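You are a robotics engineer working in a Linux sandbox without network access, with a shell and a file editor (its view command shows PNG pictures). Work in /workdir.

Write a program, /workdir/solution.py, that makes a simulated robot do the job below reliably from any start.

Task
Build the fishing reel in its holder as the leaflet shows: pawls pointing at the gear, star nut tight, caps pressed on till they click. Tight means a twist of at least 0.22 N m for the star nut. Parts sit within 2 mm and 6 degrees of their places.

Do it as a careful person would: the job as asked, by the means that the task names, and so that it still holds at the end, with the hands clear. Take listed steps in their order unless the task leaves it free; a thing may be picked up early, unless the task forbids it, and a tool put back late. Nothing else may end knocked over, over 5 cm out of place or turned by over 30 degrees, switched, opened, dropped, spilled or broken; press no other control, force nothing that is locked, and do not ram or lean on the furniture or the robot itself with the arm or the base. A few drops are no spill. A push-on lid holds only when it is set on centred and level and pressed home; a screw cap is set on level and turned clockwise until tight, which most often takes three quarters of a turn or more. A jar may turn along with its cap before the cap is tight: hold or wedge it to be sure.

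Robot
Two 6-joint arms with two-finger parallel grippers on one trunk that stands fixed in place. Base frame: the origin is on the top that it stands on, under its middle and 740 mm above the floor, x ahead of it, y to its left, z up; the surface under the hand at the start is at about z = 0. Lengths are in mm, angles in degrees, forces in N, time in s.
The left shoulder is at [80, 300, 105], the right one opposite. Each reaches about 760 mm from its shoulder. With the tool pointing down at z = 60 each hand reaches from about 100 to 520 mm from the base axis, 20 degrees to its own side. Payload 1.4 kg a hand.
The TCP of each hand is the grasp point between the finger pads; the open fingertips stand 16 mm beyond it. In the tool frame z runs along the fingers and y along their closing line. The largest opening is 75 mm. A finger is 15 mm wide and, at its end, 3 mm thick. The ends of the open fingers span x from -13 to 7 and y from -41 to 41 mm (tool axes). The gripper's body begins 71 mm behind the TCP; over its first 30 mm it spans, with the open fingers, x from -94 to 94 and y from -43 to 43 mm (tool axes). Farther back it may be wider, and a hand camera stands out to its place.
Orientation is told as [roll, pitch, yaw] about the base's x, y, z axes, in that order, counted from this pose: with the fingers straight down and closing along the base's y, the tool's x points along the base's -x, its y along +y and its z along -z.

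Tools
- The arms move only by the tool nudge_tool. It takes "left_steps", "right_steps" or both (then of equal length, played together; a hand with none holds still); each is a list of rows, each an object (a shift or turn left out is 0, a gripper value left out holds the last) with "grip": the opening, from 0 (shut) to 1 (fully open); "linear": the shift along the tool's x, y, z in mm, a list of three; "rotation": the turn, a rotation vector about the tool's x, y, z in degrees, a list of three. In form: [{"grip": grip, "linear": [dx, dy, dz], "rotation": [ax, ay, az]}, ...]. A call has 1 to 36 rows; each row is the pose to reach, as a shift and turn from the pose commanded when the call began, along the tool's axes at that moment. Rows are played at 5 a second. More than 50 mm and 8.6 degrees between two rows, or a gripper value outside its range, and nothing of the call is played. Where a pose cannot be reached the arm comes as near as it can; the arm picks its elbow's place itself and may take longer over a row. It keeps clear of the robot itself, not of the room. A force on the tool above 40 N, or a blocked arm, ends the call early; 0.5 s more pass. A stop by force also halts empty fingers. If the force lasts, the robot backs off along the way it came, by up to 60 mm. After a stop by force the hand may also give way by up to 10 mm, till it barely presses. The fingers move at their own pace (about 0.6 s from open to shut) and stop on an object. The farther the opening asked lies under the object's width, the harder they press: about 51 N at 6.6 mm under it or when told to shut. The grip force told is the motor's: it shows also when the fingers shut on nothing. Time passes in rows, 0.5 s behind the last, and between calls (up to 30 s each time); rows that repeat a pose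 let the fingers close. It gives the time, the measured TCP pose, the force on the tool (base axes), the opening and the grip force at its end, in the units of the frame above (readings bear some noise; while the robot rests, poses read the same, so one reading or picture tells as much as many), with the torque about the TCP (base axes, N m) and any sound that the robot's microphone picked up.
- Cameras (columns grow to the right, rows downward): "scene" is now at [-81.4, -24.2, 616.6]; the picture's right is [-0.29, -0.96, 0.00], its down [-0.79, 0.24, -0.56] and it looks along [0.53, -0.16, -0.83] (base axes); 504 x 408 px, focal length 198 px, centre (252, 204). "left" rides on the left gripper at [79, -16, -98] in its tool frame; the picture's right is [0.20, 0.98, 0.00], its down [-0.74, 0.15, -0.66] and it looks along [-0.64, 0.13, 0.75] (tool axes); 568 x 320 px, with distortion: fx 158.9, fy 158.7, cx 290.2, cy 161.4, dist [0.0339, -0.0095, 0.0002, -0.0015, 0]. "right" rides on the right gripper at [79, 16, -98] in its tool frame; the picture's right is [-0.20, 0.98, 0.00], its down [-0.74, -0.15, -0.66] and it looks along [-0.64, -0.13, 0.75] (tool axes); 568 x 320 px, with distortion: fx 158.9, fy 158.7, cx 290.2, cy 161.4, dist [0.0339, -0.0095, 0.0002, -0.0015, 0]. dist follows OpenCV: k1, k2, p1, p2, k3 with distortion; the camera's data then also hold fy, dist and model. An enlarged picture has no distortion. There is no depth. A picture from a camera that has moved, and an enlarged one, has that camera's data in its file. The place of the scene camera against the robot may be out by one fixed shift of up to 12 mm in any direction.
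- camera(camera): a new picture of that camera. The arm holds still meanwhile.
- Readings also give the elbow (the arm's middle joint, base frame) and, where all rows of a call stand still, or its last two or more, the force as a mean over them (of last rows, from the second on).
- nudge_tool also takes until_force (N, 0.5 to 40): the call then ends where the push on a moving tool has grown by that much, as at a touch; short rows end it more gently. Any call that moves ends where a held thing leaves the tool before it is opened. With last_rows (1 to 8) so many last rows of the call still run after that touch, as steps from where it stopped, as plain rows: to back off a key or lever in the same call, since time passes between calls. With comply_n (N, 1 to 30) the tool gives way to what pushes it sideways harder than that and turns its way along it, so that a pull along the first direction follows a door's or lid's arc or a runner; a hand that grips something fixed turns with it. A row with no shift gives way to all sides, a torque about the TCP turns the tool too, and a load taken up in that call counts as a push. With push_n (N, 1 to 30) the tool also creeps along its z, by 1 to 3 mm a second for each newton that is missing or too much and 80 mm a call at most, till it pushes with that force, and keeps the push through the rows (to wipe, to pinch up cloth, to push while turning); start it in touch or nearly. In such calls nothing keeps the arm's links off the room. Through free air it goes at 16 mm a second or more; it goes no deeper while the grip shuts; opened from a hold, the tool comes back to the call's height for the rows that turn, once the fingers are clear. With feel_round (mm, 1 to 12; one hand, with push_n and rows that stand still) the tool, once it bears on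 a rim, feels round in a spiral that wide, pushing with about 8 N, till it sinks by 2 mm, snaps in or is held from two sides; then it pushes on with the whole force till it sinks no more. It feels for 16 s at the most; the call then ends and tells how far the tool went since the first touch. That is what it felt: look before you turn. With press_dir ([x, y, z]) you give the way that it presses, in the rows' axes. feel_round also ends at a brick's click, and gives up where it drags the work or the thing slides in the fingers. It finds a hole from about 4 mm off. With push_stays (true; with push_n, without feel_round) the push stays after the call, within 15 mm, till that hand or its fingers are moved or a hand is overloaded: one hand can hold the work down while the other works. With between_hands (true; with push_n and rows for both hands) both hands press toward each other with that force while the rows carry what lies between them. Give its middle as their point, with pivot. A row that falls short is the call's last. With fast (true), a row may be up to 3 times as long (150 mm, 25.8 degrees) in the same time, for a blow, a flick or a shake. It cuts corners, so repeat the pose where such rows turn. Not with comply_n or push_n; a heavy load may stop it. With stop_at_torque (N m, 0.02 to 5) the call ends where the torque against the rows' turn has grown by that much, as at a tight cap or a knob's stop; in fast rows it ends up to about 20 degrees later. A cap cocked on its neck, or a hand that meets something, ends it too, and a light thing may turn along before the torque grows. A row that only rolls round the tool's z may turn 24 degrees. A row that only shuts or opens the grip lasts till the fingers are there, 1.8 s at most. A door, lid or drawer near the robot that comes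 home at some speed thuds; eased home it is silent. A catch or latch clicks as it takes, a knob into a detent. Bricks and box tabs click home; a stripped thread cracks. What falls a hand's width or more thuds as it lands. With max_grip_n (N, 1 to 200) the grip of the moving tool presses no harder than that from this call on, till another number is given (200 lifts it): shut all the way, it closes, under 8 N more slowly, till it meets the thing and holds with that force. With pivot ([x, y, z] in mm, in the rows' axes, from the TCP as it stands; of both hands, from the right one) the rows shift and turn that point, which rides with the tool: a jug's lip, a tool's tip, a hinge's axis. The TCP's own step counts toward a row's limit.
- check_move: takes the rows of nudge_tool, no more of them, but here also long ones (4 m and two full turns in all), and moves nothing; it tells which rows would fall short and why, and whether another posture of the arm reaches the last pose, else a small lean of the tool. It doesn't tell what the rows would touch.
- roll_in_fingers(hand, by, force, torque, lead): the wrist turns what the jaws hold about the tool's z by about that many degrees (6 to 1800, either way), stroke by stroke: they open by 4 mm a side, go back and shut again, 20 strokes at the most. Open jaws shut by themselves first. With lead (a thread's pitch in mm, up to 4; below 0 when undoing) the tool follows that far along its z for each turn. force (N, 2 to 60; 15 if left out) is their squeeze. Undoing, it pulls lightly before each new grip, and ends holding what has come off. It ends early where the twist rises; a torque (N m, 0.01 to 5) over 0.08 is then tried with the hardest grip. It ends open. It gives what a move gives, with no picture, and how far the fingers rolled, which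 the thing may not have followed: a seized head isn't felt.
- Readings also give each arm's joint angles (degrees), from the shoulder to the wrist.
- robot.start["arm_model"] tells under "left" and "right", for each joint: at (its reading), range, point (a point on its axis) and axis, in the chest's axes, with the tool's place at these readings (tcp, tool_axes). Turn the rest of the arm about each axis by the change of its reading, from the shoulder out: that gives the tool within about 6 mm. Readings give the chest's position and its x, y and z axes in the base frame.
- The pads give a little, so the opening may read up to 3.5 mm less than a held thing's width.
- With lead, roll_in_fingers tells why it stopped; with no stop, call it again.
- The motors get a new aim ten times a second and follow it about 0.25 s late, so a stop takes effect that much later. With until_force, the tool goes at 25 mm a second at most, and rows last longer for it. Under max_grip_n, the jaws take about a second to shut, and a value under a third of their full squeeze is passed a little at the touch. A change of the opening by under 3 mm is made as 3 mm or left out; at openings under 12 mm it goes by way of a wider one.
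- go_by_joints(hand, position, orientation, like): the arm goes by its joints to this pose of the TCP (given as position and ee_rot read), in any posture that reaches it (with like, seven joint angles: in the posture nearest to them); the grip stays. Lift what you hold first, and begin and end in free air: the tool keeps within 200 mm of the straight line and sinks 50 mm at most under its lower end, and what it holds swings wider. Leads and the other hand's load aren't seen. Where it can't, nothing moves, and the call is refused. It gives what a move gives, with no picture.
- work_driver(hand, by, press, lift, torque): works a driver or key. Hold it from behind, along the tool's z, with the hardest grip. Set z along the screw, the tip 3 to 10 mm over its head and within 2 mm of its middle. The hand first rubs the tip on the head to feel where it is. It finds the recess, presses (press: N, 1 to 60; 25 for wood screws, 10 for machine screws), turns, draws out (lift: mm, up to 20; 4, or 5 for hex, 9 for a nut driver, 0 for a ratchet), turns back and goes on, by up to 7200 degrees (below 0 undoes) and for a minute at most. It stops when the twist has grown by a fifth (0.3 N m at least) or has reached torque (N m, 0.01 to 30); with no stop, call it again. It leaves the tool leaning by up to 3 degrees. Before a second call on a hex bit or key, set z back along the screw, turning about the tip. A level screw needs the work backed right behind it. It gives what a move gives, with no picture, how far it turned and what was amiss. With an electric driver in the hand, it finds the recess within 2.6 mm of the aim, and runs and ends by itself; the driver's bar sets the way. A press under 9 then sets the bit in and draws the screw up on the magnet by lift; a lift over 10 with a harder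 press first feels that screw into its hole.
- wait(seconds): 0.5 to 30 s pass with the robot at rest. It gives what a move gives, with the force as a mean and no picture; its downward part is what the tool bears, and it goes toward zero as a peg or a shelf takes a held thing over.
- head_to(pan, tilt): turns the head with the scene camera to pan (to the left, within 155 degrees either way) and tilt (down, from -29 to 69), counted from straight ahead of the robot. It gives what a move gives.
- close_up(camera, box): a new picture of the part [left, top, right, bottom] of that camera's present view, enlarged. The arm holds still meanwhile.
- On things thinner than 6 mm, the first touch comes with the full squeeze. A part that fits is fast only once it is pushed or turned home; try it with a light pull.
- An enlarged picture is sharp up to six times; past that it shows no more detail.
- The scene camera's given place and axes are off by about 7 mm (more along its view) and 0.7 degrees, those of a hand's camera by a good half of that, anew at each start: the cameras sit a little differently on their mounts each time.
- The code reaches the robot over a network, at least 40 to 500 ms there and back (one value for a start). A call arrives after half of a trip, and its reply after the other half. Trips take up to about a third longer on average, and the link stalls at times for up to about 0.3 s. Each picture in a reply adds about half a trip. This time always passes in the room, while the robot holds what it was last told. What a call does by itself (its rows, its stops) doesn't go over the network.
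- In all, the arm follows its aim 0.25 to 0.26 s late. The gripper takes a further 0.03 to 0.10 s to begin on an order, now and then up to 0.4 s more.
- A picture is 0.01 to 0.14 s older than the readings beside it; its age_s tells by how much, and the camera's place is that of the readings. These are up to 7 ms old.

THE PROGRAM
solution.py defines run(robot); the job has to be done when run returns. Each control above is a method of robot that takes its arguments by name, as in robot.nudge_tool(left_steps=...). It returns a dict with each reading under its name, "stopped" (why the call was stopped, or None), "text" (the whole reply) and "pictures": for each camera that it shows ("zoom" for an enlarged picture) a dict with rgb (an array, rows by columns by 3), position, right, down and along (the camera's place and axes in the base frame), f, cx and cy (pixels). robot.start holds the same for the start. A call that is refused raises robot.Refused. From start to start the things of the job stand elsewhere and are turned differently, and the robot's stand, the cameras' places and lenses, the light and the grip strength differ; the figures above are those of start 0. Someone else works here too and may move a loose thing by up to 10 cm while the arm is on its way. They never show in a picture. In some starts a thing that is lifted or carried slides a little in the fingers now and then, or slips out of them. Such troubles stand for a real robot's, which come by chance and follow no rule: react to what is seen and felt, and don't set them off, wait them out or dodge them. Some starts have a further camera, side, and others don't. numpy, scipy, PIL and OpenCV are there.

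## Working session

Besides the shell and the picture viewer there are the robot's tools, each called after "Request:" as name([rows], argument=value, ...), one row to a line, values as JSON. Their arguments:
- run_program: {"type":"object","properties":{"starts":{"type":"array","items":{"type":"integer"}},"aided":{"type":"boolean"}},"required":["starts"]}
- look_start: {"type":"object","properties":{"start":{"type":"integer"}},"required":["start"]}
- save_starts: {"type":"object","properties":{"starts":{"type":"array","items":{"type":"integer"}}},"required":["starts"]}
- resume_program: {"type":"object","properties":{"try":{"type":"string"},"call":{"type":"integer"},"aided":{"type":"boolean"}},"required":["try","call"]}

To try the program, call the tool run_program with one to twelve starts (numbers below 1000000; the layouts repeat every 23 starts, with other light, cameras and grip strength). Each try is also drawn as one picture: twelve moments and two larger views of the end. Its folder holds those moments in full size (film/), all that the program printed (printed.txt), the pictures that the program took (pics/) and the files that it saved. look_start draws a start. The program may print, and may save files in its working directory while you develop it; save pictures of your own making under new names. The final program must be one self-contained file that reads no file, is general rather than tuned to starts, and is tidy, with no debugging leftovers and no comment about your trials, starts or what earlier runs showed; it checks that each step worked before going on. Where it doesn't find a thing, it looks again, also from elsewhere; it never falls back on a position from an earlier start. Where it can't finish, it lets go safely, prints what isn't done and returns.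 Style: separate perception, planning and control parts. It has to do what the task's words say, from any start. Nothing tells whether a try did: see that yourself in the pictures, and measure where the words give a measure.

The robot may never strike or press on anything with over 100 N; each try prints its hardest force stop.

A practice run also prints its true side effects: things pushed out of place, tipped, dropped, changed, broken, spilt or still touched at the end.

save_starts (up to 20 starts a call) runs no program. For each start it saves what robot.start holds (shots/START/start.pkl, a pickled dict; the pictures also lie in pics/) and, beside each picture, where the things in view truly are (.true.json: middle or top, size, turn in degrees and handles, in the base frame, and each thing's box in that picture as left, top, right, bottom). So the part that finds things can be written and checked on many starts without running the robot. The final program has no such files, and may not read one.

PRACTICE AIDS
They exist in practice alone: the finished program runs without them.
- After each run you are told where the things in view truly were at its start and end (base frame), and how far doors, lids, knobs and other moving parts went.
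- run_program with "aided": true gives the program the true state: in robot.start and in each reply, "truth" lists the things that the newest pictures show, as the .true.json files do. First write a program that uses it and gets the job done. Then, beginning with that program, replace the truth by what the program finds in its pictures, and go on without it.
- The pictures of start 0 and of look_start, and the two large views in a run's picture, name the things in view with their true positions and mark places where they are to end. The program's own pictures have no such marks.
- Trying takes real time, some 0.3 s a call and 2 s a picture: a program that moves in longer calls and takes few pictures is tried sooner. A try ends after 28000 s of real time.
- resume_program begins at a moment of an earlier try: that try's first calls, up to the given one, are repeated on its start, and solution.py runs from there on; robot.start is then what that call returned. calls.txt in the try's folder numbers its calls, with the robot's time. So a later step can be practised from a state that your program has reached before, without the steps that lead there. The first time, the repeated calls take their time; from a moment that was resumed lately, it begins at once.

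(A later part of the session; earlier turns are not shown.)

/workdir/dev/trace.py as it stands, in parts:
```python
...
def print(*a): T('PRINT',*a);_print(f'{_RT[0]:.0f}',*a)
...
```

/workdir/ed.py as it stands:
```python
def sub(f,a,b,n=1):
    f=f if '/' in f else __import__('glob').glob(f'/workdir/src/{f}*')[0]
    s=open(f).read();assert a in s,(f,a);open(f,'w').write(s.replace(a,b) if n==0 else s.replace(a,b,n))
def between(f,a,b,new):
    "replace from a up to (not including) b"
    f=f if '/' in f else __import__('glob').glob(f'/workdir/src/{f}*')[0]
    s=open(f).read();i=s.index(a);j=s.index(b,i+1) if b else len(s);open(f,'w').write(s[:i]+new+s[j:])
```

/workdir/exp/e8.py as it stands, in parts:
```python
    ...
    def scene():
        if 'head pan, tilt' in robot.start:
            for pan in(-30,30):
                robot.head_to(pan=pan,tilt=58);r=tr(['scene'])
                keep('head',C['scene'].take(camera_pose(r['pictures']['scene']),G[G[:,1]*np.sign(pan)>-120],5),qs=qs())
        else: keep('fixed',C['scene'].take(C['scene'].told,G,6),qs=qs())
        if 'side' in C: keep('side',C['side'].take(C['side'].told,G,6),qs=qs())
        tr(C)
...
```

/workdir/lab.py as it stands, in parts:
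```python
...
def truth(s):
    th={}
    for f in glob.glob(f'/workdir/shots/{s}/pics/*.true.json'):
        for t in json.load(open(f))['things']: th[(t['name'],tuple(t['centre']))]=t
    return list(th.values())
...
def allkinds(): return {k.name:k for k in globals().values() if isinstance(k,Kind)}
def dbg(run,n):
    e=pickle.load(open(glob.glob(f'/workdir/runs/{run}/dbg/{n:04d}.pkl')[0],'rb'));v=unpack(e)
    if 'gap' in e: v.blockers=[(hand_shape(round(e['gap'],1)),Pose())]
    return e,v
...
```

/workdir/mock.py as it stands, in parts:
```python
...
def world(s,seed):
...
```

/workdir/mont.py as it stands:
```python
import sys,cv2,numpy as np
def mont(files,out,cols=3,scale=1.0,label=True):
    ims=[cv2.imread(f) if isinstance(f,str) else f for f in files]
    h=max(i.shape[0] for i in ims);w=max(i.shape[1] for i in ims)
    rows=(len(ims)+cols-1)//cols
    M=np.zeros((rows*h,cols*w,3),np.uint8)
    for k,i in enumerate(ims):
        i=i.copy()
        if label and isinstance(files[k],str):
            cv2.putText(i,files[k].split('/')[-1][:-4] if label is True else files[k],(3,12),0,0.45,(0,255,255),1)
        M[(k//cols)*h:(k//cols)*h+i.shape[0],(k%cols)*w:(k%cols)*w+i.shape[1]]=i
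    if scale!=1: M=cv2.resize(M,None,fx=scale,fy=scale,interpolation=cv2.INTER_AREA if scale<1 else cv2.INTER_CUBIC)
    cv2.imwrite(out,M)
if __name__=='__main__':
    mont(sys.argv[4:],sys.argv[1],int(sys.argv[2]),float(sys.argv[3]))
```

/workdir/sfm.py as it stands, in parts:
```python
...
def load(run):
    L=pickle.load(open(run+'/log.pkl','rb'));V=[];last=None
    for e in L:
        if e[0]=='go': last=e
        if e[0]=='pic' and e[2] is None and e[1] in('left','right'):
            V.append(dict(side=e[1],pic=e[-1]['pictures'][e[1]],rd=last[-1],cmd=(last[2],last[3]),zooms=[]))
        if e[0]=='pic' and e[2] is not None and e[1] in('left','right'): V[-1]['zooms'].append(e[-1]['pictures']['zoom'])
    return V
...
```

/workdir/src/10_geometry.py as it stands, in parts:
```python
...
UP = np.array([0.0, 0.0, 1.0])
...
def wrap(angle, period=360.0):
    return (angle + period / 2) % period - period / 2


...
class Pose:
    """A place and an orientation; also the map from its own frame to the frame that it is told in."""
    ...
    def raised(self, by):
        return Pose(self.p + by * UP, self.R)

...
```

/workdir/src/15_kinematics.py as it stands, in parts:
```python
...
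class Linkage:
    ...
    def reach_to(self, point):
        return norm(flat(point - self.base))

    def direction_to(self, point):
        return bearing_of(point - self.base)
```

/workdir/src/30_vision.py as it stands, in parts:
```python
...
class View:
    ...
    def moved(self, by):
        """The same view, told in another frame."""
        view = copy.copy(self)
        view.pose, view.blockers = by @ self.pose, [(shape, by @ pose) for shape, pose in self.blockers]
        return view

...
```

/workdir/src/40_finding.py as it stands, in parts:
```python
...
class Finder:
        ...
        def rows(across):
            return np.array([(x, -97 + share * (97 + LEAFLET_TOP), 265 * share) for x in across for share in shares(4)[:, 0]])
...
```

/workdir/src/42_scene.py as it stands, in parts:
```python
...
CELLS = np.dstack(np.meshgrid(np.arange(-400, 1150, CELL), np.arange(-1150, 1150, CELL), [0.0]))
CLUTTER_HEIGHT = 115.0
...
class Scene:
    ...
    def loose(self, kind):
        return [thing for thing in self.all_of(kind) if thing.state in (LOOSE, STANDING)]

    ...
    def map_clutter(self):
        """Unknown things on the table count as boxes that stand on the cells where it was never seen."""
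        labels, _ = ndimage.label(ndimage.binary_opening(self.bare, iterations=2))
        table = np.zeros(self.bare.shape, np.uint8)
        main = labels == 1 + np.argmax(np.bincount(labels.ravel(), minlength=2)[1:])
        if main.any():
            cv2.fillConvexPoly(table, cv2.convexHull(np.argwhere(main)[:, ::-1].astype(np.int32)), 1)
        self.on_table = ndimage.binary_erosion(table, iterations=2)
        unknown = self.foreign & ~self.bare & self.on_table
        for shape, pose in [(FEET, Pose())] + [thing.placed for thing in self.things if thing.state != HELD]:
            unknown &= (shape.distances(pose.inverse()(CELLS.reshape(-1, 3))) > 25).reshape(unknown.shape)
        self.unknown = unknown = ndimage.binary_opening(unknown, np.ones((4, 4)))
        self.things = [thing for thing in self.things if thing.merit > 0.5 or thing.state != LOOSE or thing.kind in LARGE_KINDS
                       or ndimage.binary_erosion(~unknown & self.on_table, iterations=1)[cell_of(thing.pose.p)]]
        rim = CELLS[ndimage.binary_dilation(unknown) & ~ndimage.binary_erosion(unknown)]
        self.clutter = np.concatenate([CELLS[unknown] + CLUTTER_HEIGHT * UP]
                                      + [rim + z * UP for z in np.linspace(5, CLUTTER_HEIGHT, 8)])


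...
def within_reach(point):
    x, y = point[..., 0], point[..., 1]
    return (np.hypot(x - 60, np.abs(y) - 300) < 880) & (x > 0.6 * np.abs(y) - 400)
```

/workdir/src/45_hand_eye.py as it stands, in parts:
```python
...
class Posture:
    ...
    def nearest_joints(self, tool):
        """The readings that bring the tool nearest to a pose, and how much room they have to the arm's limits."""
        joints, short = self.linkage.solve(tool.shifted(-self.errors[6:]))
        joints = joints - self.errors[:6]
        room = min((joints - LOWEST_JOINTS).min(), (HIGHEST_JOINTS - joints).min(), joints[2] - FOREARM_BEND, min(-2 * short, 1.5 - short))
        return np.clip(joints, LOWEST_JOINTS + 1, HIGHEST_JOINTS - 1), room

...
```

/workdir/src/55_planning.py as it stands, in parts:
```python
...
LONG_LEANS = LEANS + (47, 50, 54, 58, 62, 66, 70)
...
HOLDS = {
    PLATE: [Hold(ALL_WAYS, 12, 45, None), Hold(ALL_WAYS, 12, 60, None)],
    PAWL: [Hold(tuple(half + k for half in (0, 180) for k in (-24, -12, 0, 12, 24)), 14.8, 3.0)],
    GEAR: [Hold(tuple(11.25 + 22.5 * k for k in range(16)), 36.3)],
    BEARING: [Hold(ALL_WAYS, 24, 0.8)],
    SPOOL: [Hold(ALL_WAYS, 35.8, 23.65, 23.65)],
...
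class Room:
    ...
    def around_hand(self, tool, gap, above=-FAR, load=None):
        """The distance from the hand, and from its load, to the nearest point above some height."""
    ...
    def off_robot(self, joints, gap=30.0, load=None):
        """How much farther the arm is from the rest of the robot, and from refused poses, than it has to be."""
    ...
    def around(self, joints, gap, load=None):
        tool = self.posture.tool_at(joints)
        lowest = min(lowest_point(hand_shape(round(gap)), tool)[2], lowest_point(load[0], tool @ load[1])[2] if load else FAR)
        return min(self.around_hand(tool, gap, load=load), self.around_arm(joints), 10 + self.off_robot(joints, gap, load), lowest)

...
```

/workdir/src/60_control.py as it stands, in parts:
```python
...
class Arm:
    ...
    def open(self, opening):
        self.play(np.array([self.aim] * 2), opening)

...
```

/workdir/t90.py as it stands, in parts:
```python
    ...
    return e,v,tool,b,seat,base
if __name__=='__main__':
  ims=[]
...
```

View /workdir/v/a.png

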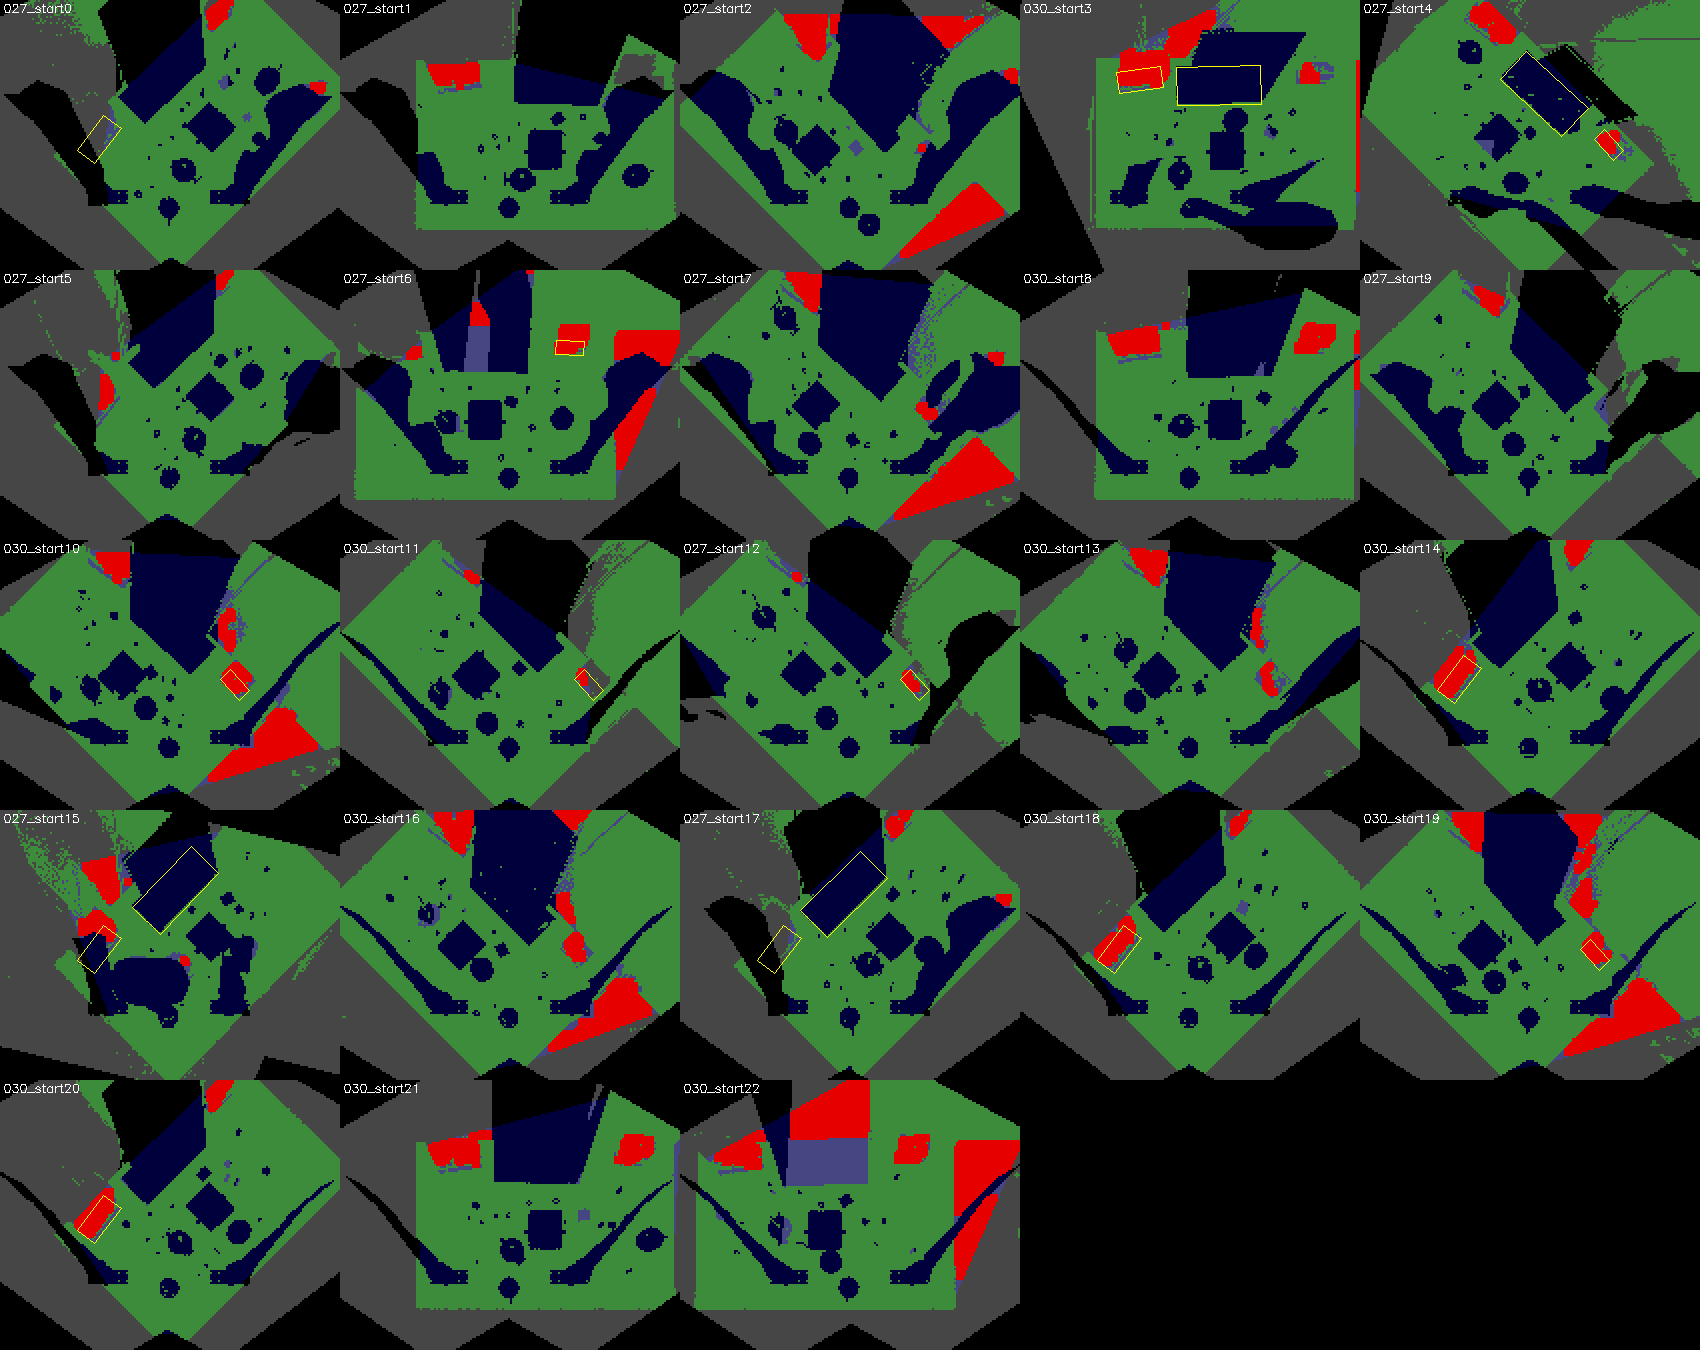

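```bash
cd /workdir && python3 - <<'E'
from ed import *
sub('42','''        """Unknown things on the table count as boxes that stand on the cells where it was never seen."""''',
'''        """Unknown things count as boxes that stand on the cells where no table was seen, also where they may hide its rim."""''')
sub('42','''        unknown = self.foreign & ~self.bare & self.on_table
''','''        beyond = ndimage.binary_dilation(table, iterations=25) & (CELLS[..., 0] > 160)
        unknown = self.foreign & ~self.bare & (self.on_table | beyond) & within_reach(CELLS)
''')
sub('42','''        rim = CELLS[ndimage.binary_dilation(unknown) & ~ndimage.binary_erosion(unknown)]
''','''        rim = CELLS[ndimage.binary_dilation(unknown, iterations=2) & ~ndimage.binary_dilation(unknown)]
''')
sub('42','''[CELLS[unknown] + CLUTTER_HEIGHT * UP]''','''[CELLS[ndimage.binary_dilation(unknown)] + CLUTTER_HEIGHT * UP]''')
E
python3 t91.py | grep miss; cat > t92.py <<'E'
from lab import *
import mock
s,kn=int(sys.argv[1]),sys.argv[2];b=mock.world(s,0);K=allkinds()
for t in b.scene.loose(K[kn]):
    print(t.pose.p,t.pose.yaw)
    for arm in b.arms:
        room=b.room(arm);print(arm.side,'r',int(arm.linkage.reach_to(t.pose.p)))
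        hold=HOLDS[t.kind][0];rows=[]
        for way,lean in itertools.product(hold.ways,(-40,-32,-24,-16)+LONG_LEANS):
            tool=t.pose@hold.tool(way,lean);q,r=arm.posture.nearest_joints(tool)
            if r>0: rows.append((round(room.off_robot(q)),round(r),int(wrap(way+t.pose.yaw-arm.linkage.direction_to(t.pose.p))),lean,round(room.off_robot(arm.posture.nearest_joints(tool.raised(25))[0])),round(room.around_hand(tool,hold.width+8,3)),q.astype(int).tolist()))
        for r in sorted(rows,reverse=True)[:7]: print('  ',r)
E
python3 t92.py 16 pawl; python3 t92.py 13 sleeve
```

```text
0 027_start0 ['sea line [354.0, 354.0] r189 miss 62']
3 030_start3 ['sea line [650.0, 250.0] r523 miss 20']
4 027_start4 ['reel gre [325.0, -396.0] r224 miss 19']
6 027_start6 ['reel gre [660.0, -300.0] r565 miss 17']
10 030_start10 ['reel gre [325.0, -325.0] r196 miss 10']
11 030_start11 ['reel gre [325.0, -396.0] r224 miss 20']
12 027_start12 ['reel gre [325.0, -325.0] r196 miss 20']
14 030_start14 ['sea line [354.0, 354.0] r189 miss 9']
15 027_start15 ['sea line [354.0, 354.0] r189 miss 133']
17 027_start17 ['sea line [354.0, 354.0] r189 miss 93']
18 030_start18 ['sea line [354.0, 353.0] r189 miss 22']
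19 030_start19 ['reel gre [325.0, -325.0] r196 miss 10']
20 030_start20 ['sea line [354.0, 354.0] r189 miss 16']
[416.09 456.58   0.  ] -114.92248710949391
left r 388
   (222, 51, 53, 31, 217, 4, [16, 18, 107, 36, 26, -56])
   (220, 59, 41, 31, 216, 4, [17, 15, 112, 29, 22, -42])
   (220, 55, 53, 38, 218, 4, [13, 17, 112, 31, 33, -57])
   (220, 46, 53, 24, 215, 4, [19, 21, 102, 42, 20, -54])
   (219, 56, 41, 38, 216, 4, [15, 13, 118, 21, 28, -43])
   (218, 49, 53, 44, 217, -3, [11, 16, 116, 26, 39, -58])
   (218, 43, 65, 31, 215, 4, [16, 22, 102, 45, 29, -70])
right r 836
[ -19.31 -312.11    0.  ] -17.14929074475442
left r 617
   (-52, 2, -123, -40, -49, -16, [-110, 76, 22, 64, 36, 116])
   (-53, 10, 56, 58, -56, -28, [-108, 68, 34, 45, 51, -51])
   (-57, 19, 56, 62, -58, -30, [-109, 65, 43, 36, 55, -49])
   (-60, 28, 56, 66, -60, -39, [-110, 62, 50, 27, 58, -46])
   (-62, 26, 56, 70, -64, -49, [-110, 61, 56, 17, 61, -42])
right r 80
   (-41, 15, 130, -24, -52, -15, [-86, -32, 160, 69, -16, -42])
   (-44, 15, 130, -16, -49, -15, [-98, -43, 159, 72, -13, -55])
   (-44, 15, 130, -32, -48, -15, [-78, -19, 159, 66, -18, -32])
   (-49, 3, -25, 38, -51, -16, [-102, -61, 160, 84, -37, 96])
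   (-49, 2, -13, 31, -48, -15, [-145, -77, 160, 71, -18, 34])
   (-50, 16, 130, -40, -47, -19, [-73, -6, 158, 63, -20, -25])
   (-50, 14, -25, 31, -48, -16, [-134, -68, 159, 73, -27, 59])
[   7.47 -219.45    0.  ] -0.006327722433655497
left r 522
   (22, 59, -24, 62, 22, -33, [-87, 29, 115, -22, -28, 16])
   (21, 40, -39, 70, 22, -52, [-82, 34, 112, -26, -48, 24])
   (20, 56, -24, 66, 24, -42, [-87, 29, 119, -31, -29, 14])
   (16, 60, -24, 58, 16, -23, [-88, 29, 111, -14, -26, 18])
   (16, 42, -39, 66, 17, -42, [-83, 33, 109, -17, -45, 27])
   (15, 48, -24, 70, 23, -52, [-86, 31, 122, -39, -31, 12])
   (13, 55, -9, 50, 11, -4, [-93, 28, 107, -5, -8, 7])
right r 96
   (14, 24, -63, -32, 10, 4, [86, 5, 140, 63, 13, 22])
   (14, 22, -63, -40, 14, 4, [84, 14, 137, 66, 15, 18])
   (12, 24, -78, -40, 4, 4, [74, 10, 141, 63, 18, 23])
   (7, 23, -48, -32, 8, 4, [95, 8, 137, 64, 10, 17])
   (6, 26, -63, -24, 1, 4, [88, -4, 143, 61, 11, 26])
   (5, 26, -48, -24, 7, 4, [96, 0, 140, 62, 8, 20])
   (4, 28, -48, -16, 4, 4, [99, -10, 144, 60, 6, 23])
```

```bash
cd /workdir && python3 - <<'E'
from lab import *
print([t['centre'] for t in truth(16) if t['name']=='check pawl'])
E
grep -n "pawl" runs/030_start16/trace.txt | grep -v follow | sed 's/  */ /g' | cut -c1-170 | head -30
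```

```text
[[385.0, 499.0, 5.0], [408.0, 448.0, 5.0]]
2: 0.0 TRUTH0 {'name': 'check pawl', 'centre': [385.0, 499.0, 5.0], 'size': [22.0, 15.0, 9.0], 'yaw': 14.0, 'tilt': 0, 'foot_top_z': [0.0, 9.0]}
25: 0.0 round #9 ['holder 0.69 [355.5 239.3]', 'handle cap 0.76 [431.6 358.4]', 'handle 0.73 [429.4 73.4]', 'washer rest 0.68 [341.3 30.2]', 'back plate 0.52 [516.5 393.1
29: 58.8 round #11 ['pawl 0.30 [369.5 19. ]'] err [0. 0. 0. 0. 0. 0. 0. 0. 0.]
34: 71.6 scene ['leaflet 0.90 [584 -21]', 'pressure 0.80 [ 219 -174]', 'sleeve 0.75 [174 -35]', 'holder 0.69 [355 239]', 'spool 0.68 [240 133]', 'star nut 0.66 [ 29 160]'
47: 126.5 round #22 ['back plate 0.62 [514.7 394.5]', 'handle cap 0.76 [431.1 361.1]', 'pawl 0.61 [414. 455.]', 'handle cap 0.76 [619.5 293.9]'] err [-0.1 -0. 0. 1. -0.9 
86: 170.3 ==== FIT 1 pawl call 117 cpu 50
87: 170.3 plan pawl ('left', 2.7, 3)
90: 177.0 round #35 ['pawl 0.61 [412.8 455.3]', 'handle cap 0.82 [431.8 360.9]'] err [-0.2 0.1 0. 1. -1. -3.7 3.9 6.9 1.3]
91: 177.0 plan pawl ('left', 2.7, 3)
92: 177.0 PICK left pawl [412.8 455.3 0. ] r 385 way 64 lean 3 spare 6.00
103: 192.0 TRUTH check pawl (409.0, 448.0, 5.0) -116.00
105: 193.7 TRUTH check pawl (409.0, 448.0, 14.0) -116.00
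107: 195.5 held #38 pawl 0.67 gap 13.10 d [-0.1 -0.2 0.1] [0.1 0.2 0.7] wide 0.57
109: 195.5 TRUTH check pawl (276.0, 239.0, 134.0) 49.00 tilt 1
110: 204.5 TRUTH check pawl (334.0, 214.0, 135.0) 44.00 tilt 1
111: 206.6 held #39 pawl 0.69 gap 13.10 d [0.2 0.1 0. ] [-0. -0.2 -0.2] wide 0.71
115: 206.6 TRUTH check pawl (336.0, 213.0, 128.0) 44.00
117: 209.5 TRUTH check pawl (336.0, 213.0, 50.0) 45.00
119: 212.1 held #43 pawl 0.52 gap 13.10 d [0. 0.1 0. ] [-0.1 -0.3 -0.9] wide 0.58
123: 212.1 TRUTH check pawl (335.0, 214.0, 44.0) 43.00
125: 215.1 held #47 pawl 0.51 gap 13.10 d [-0.2 0.1 -0. ] [-0. -0.2 -0.6] wide 0.48
129: 215.1 TRUTH check pawl (336.0, 214.0, 41.0) 43.00
131: 218.0 held #51 pawl 0.50 gap 13.10 d [-0. -0. 0.] [-0. -0.1 -0.1] wide 0.54
135: 218.0 TRUTH check pawl (336.0, 214.0, 31.0) 43.00
137: 221.7 TRUTH check pawl (336.0, 214.0, 29.0) 43.00
139: 223.1 TRUTH check pawl (335.0, 214.0, 29.0) 43.00
144: 227.3 MEASURE #58 pawl 0.57 106 [-0.2 0.1 0. ] -0.90 1.20 rival 0.27
145: 227.3 ==== FIT 2 pawl call 153 cpu 54
146: 227.3 plan pawl None
150: 235.5 PRINT Once more: the pawl isn't where it was
```

```bash
cd /workdir && cat > t93.py <<'E'
from lab import *
def drops():
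    for f in sorted(glob.glob('runs/031*/drops.pkl')):
        run=f.split('/')[1]
        for d in pickle.load(open(f,'rb')):
            views=[]
            for n in range(d['n'],d['n']-25,-1):
                if n<1: break
                e,v=dbg(run,n)
                if e['tag']=='held': break
                if e['tag']=='round': views.append((n,e,v.moved(Pose(*e['tool']))))
            yield run,d,views
if __name__=='__main__':
  ims=[]
  for run,d,views in drops():
    t=d['truth']
    if t['tilt']>20 and views:
        n,e,w=views[0];c=np.array(t['centre']);r=32 if 'guard' in t['name'] else 22
        p=w.around([c],r);im=cv2.resize((255*(p.rgb[:,:,::-1]/255.)**.8).astype('u1'),(200,200),interpolation=cv2.INTER_CUBIC)
        cv2.putText(im,f"{run[9:]}#{n} {d['kind'][:9]} {t['tilt']}",(2,11),0,.4,(0,255,255));ims.append(im)
  mont(ims,'v/a.png',7)
E
python3 t93.py
```

```text
(no output)
```

View /workdir/v/a.png

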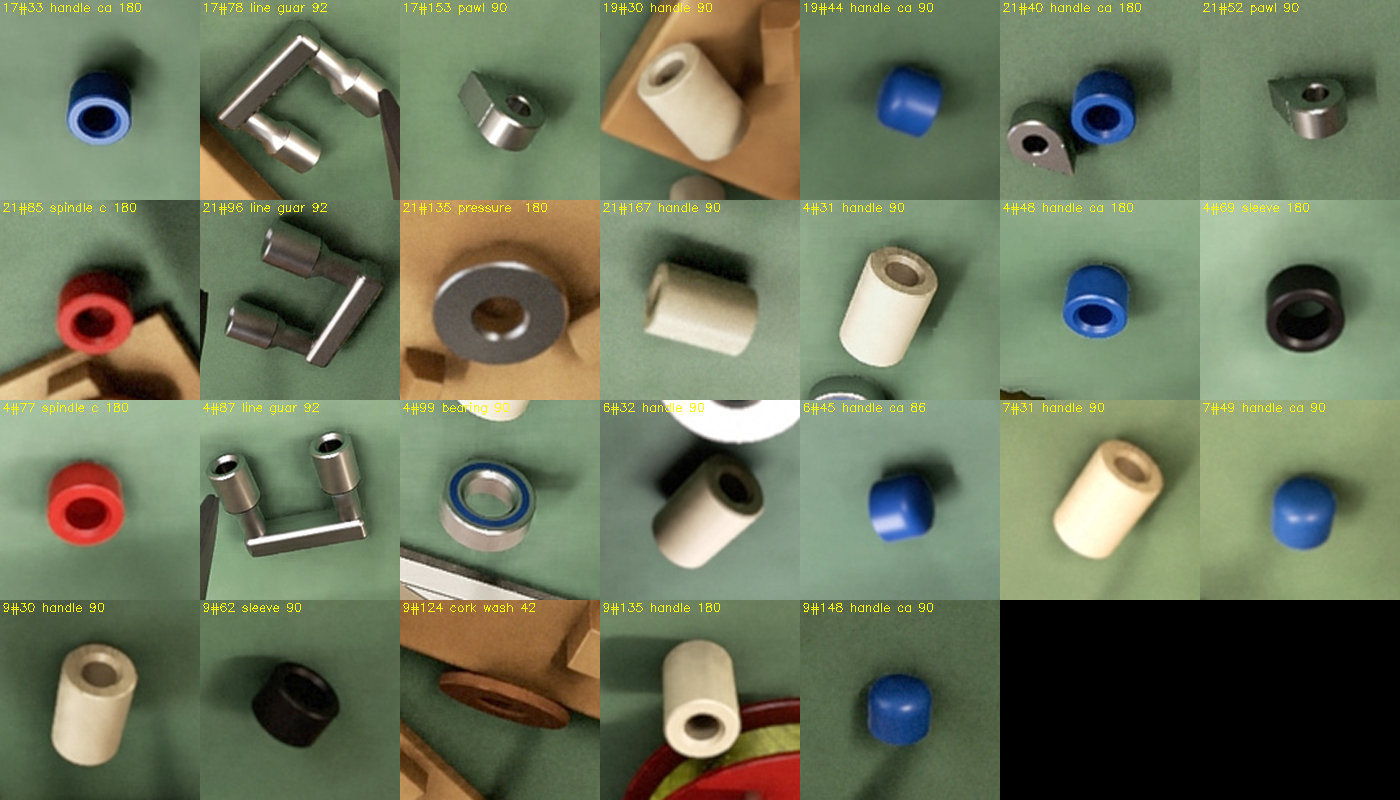

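```bash
cd /workdir && wc -l src/*.py && ls exp dev runs | tail -60
```

```text
    16 src/00_head.py
   122 src/10_geometry.py
    89 src/15_kinematics.py
   292 src/20_solids.py
   192 src/25_parts.py
   275 src/30_vision.py
    43 src/35_cameras.py
   238 src/40_finding.py
   152 src/42_scene.py
   216 src/45_hand_eye.py
   389 src/55_planning.py
   224 src/60_control.py
   658 src/70_job.py
  2906 total
023_start24
024_start19
024_start24
024_start28
024_start3
024_start6
024_start8
025_start24
025_start28
025_start3
025_start8
026_start0
026_start10
026_start11
026_start12
026_start14
026_start15
026_start16
026_start18
026_start20
026_start4
026_start7
026_start9
027_start0
027_start1
027_start12
027_start13
027_start15
027_start17
027_start2
027_start4
027_start5
027_start6
027_start7
027_start9
028_start1
029_start21
029_start22
030_start10
030_start11
030_start13
030_start14
030_start16
030_start18
030_start19
030_start20
030_start21
030_start22
030_start3
030_start8
031_start1
031_start12
031_start15
031_start17
031_start19
031_start21
031_start4
031_start6
031_start7
031_start9
```

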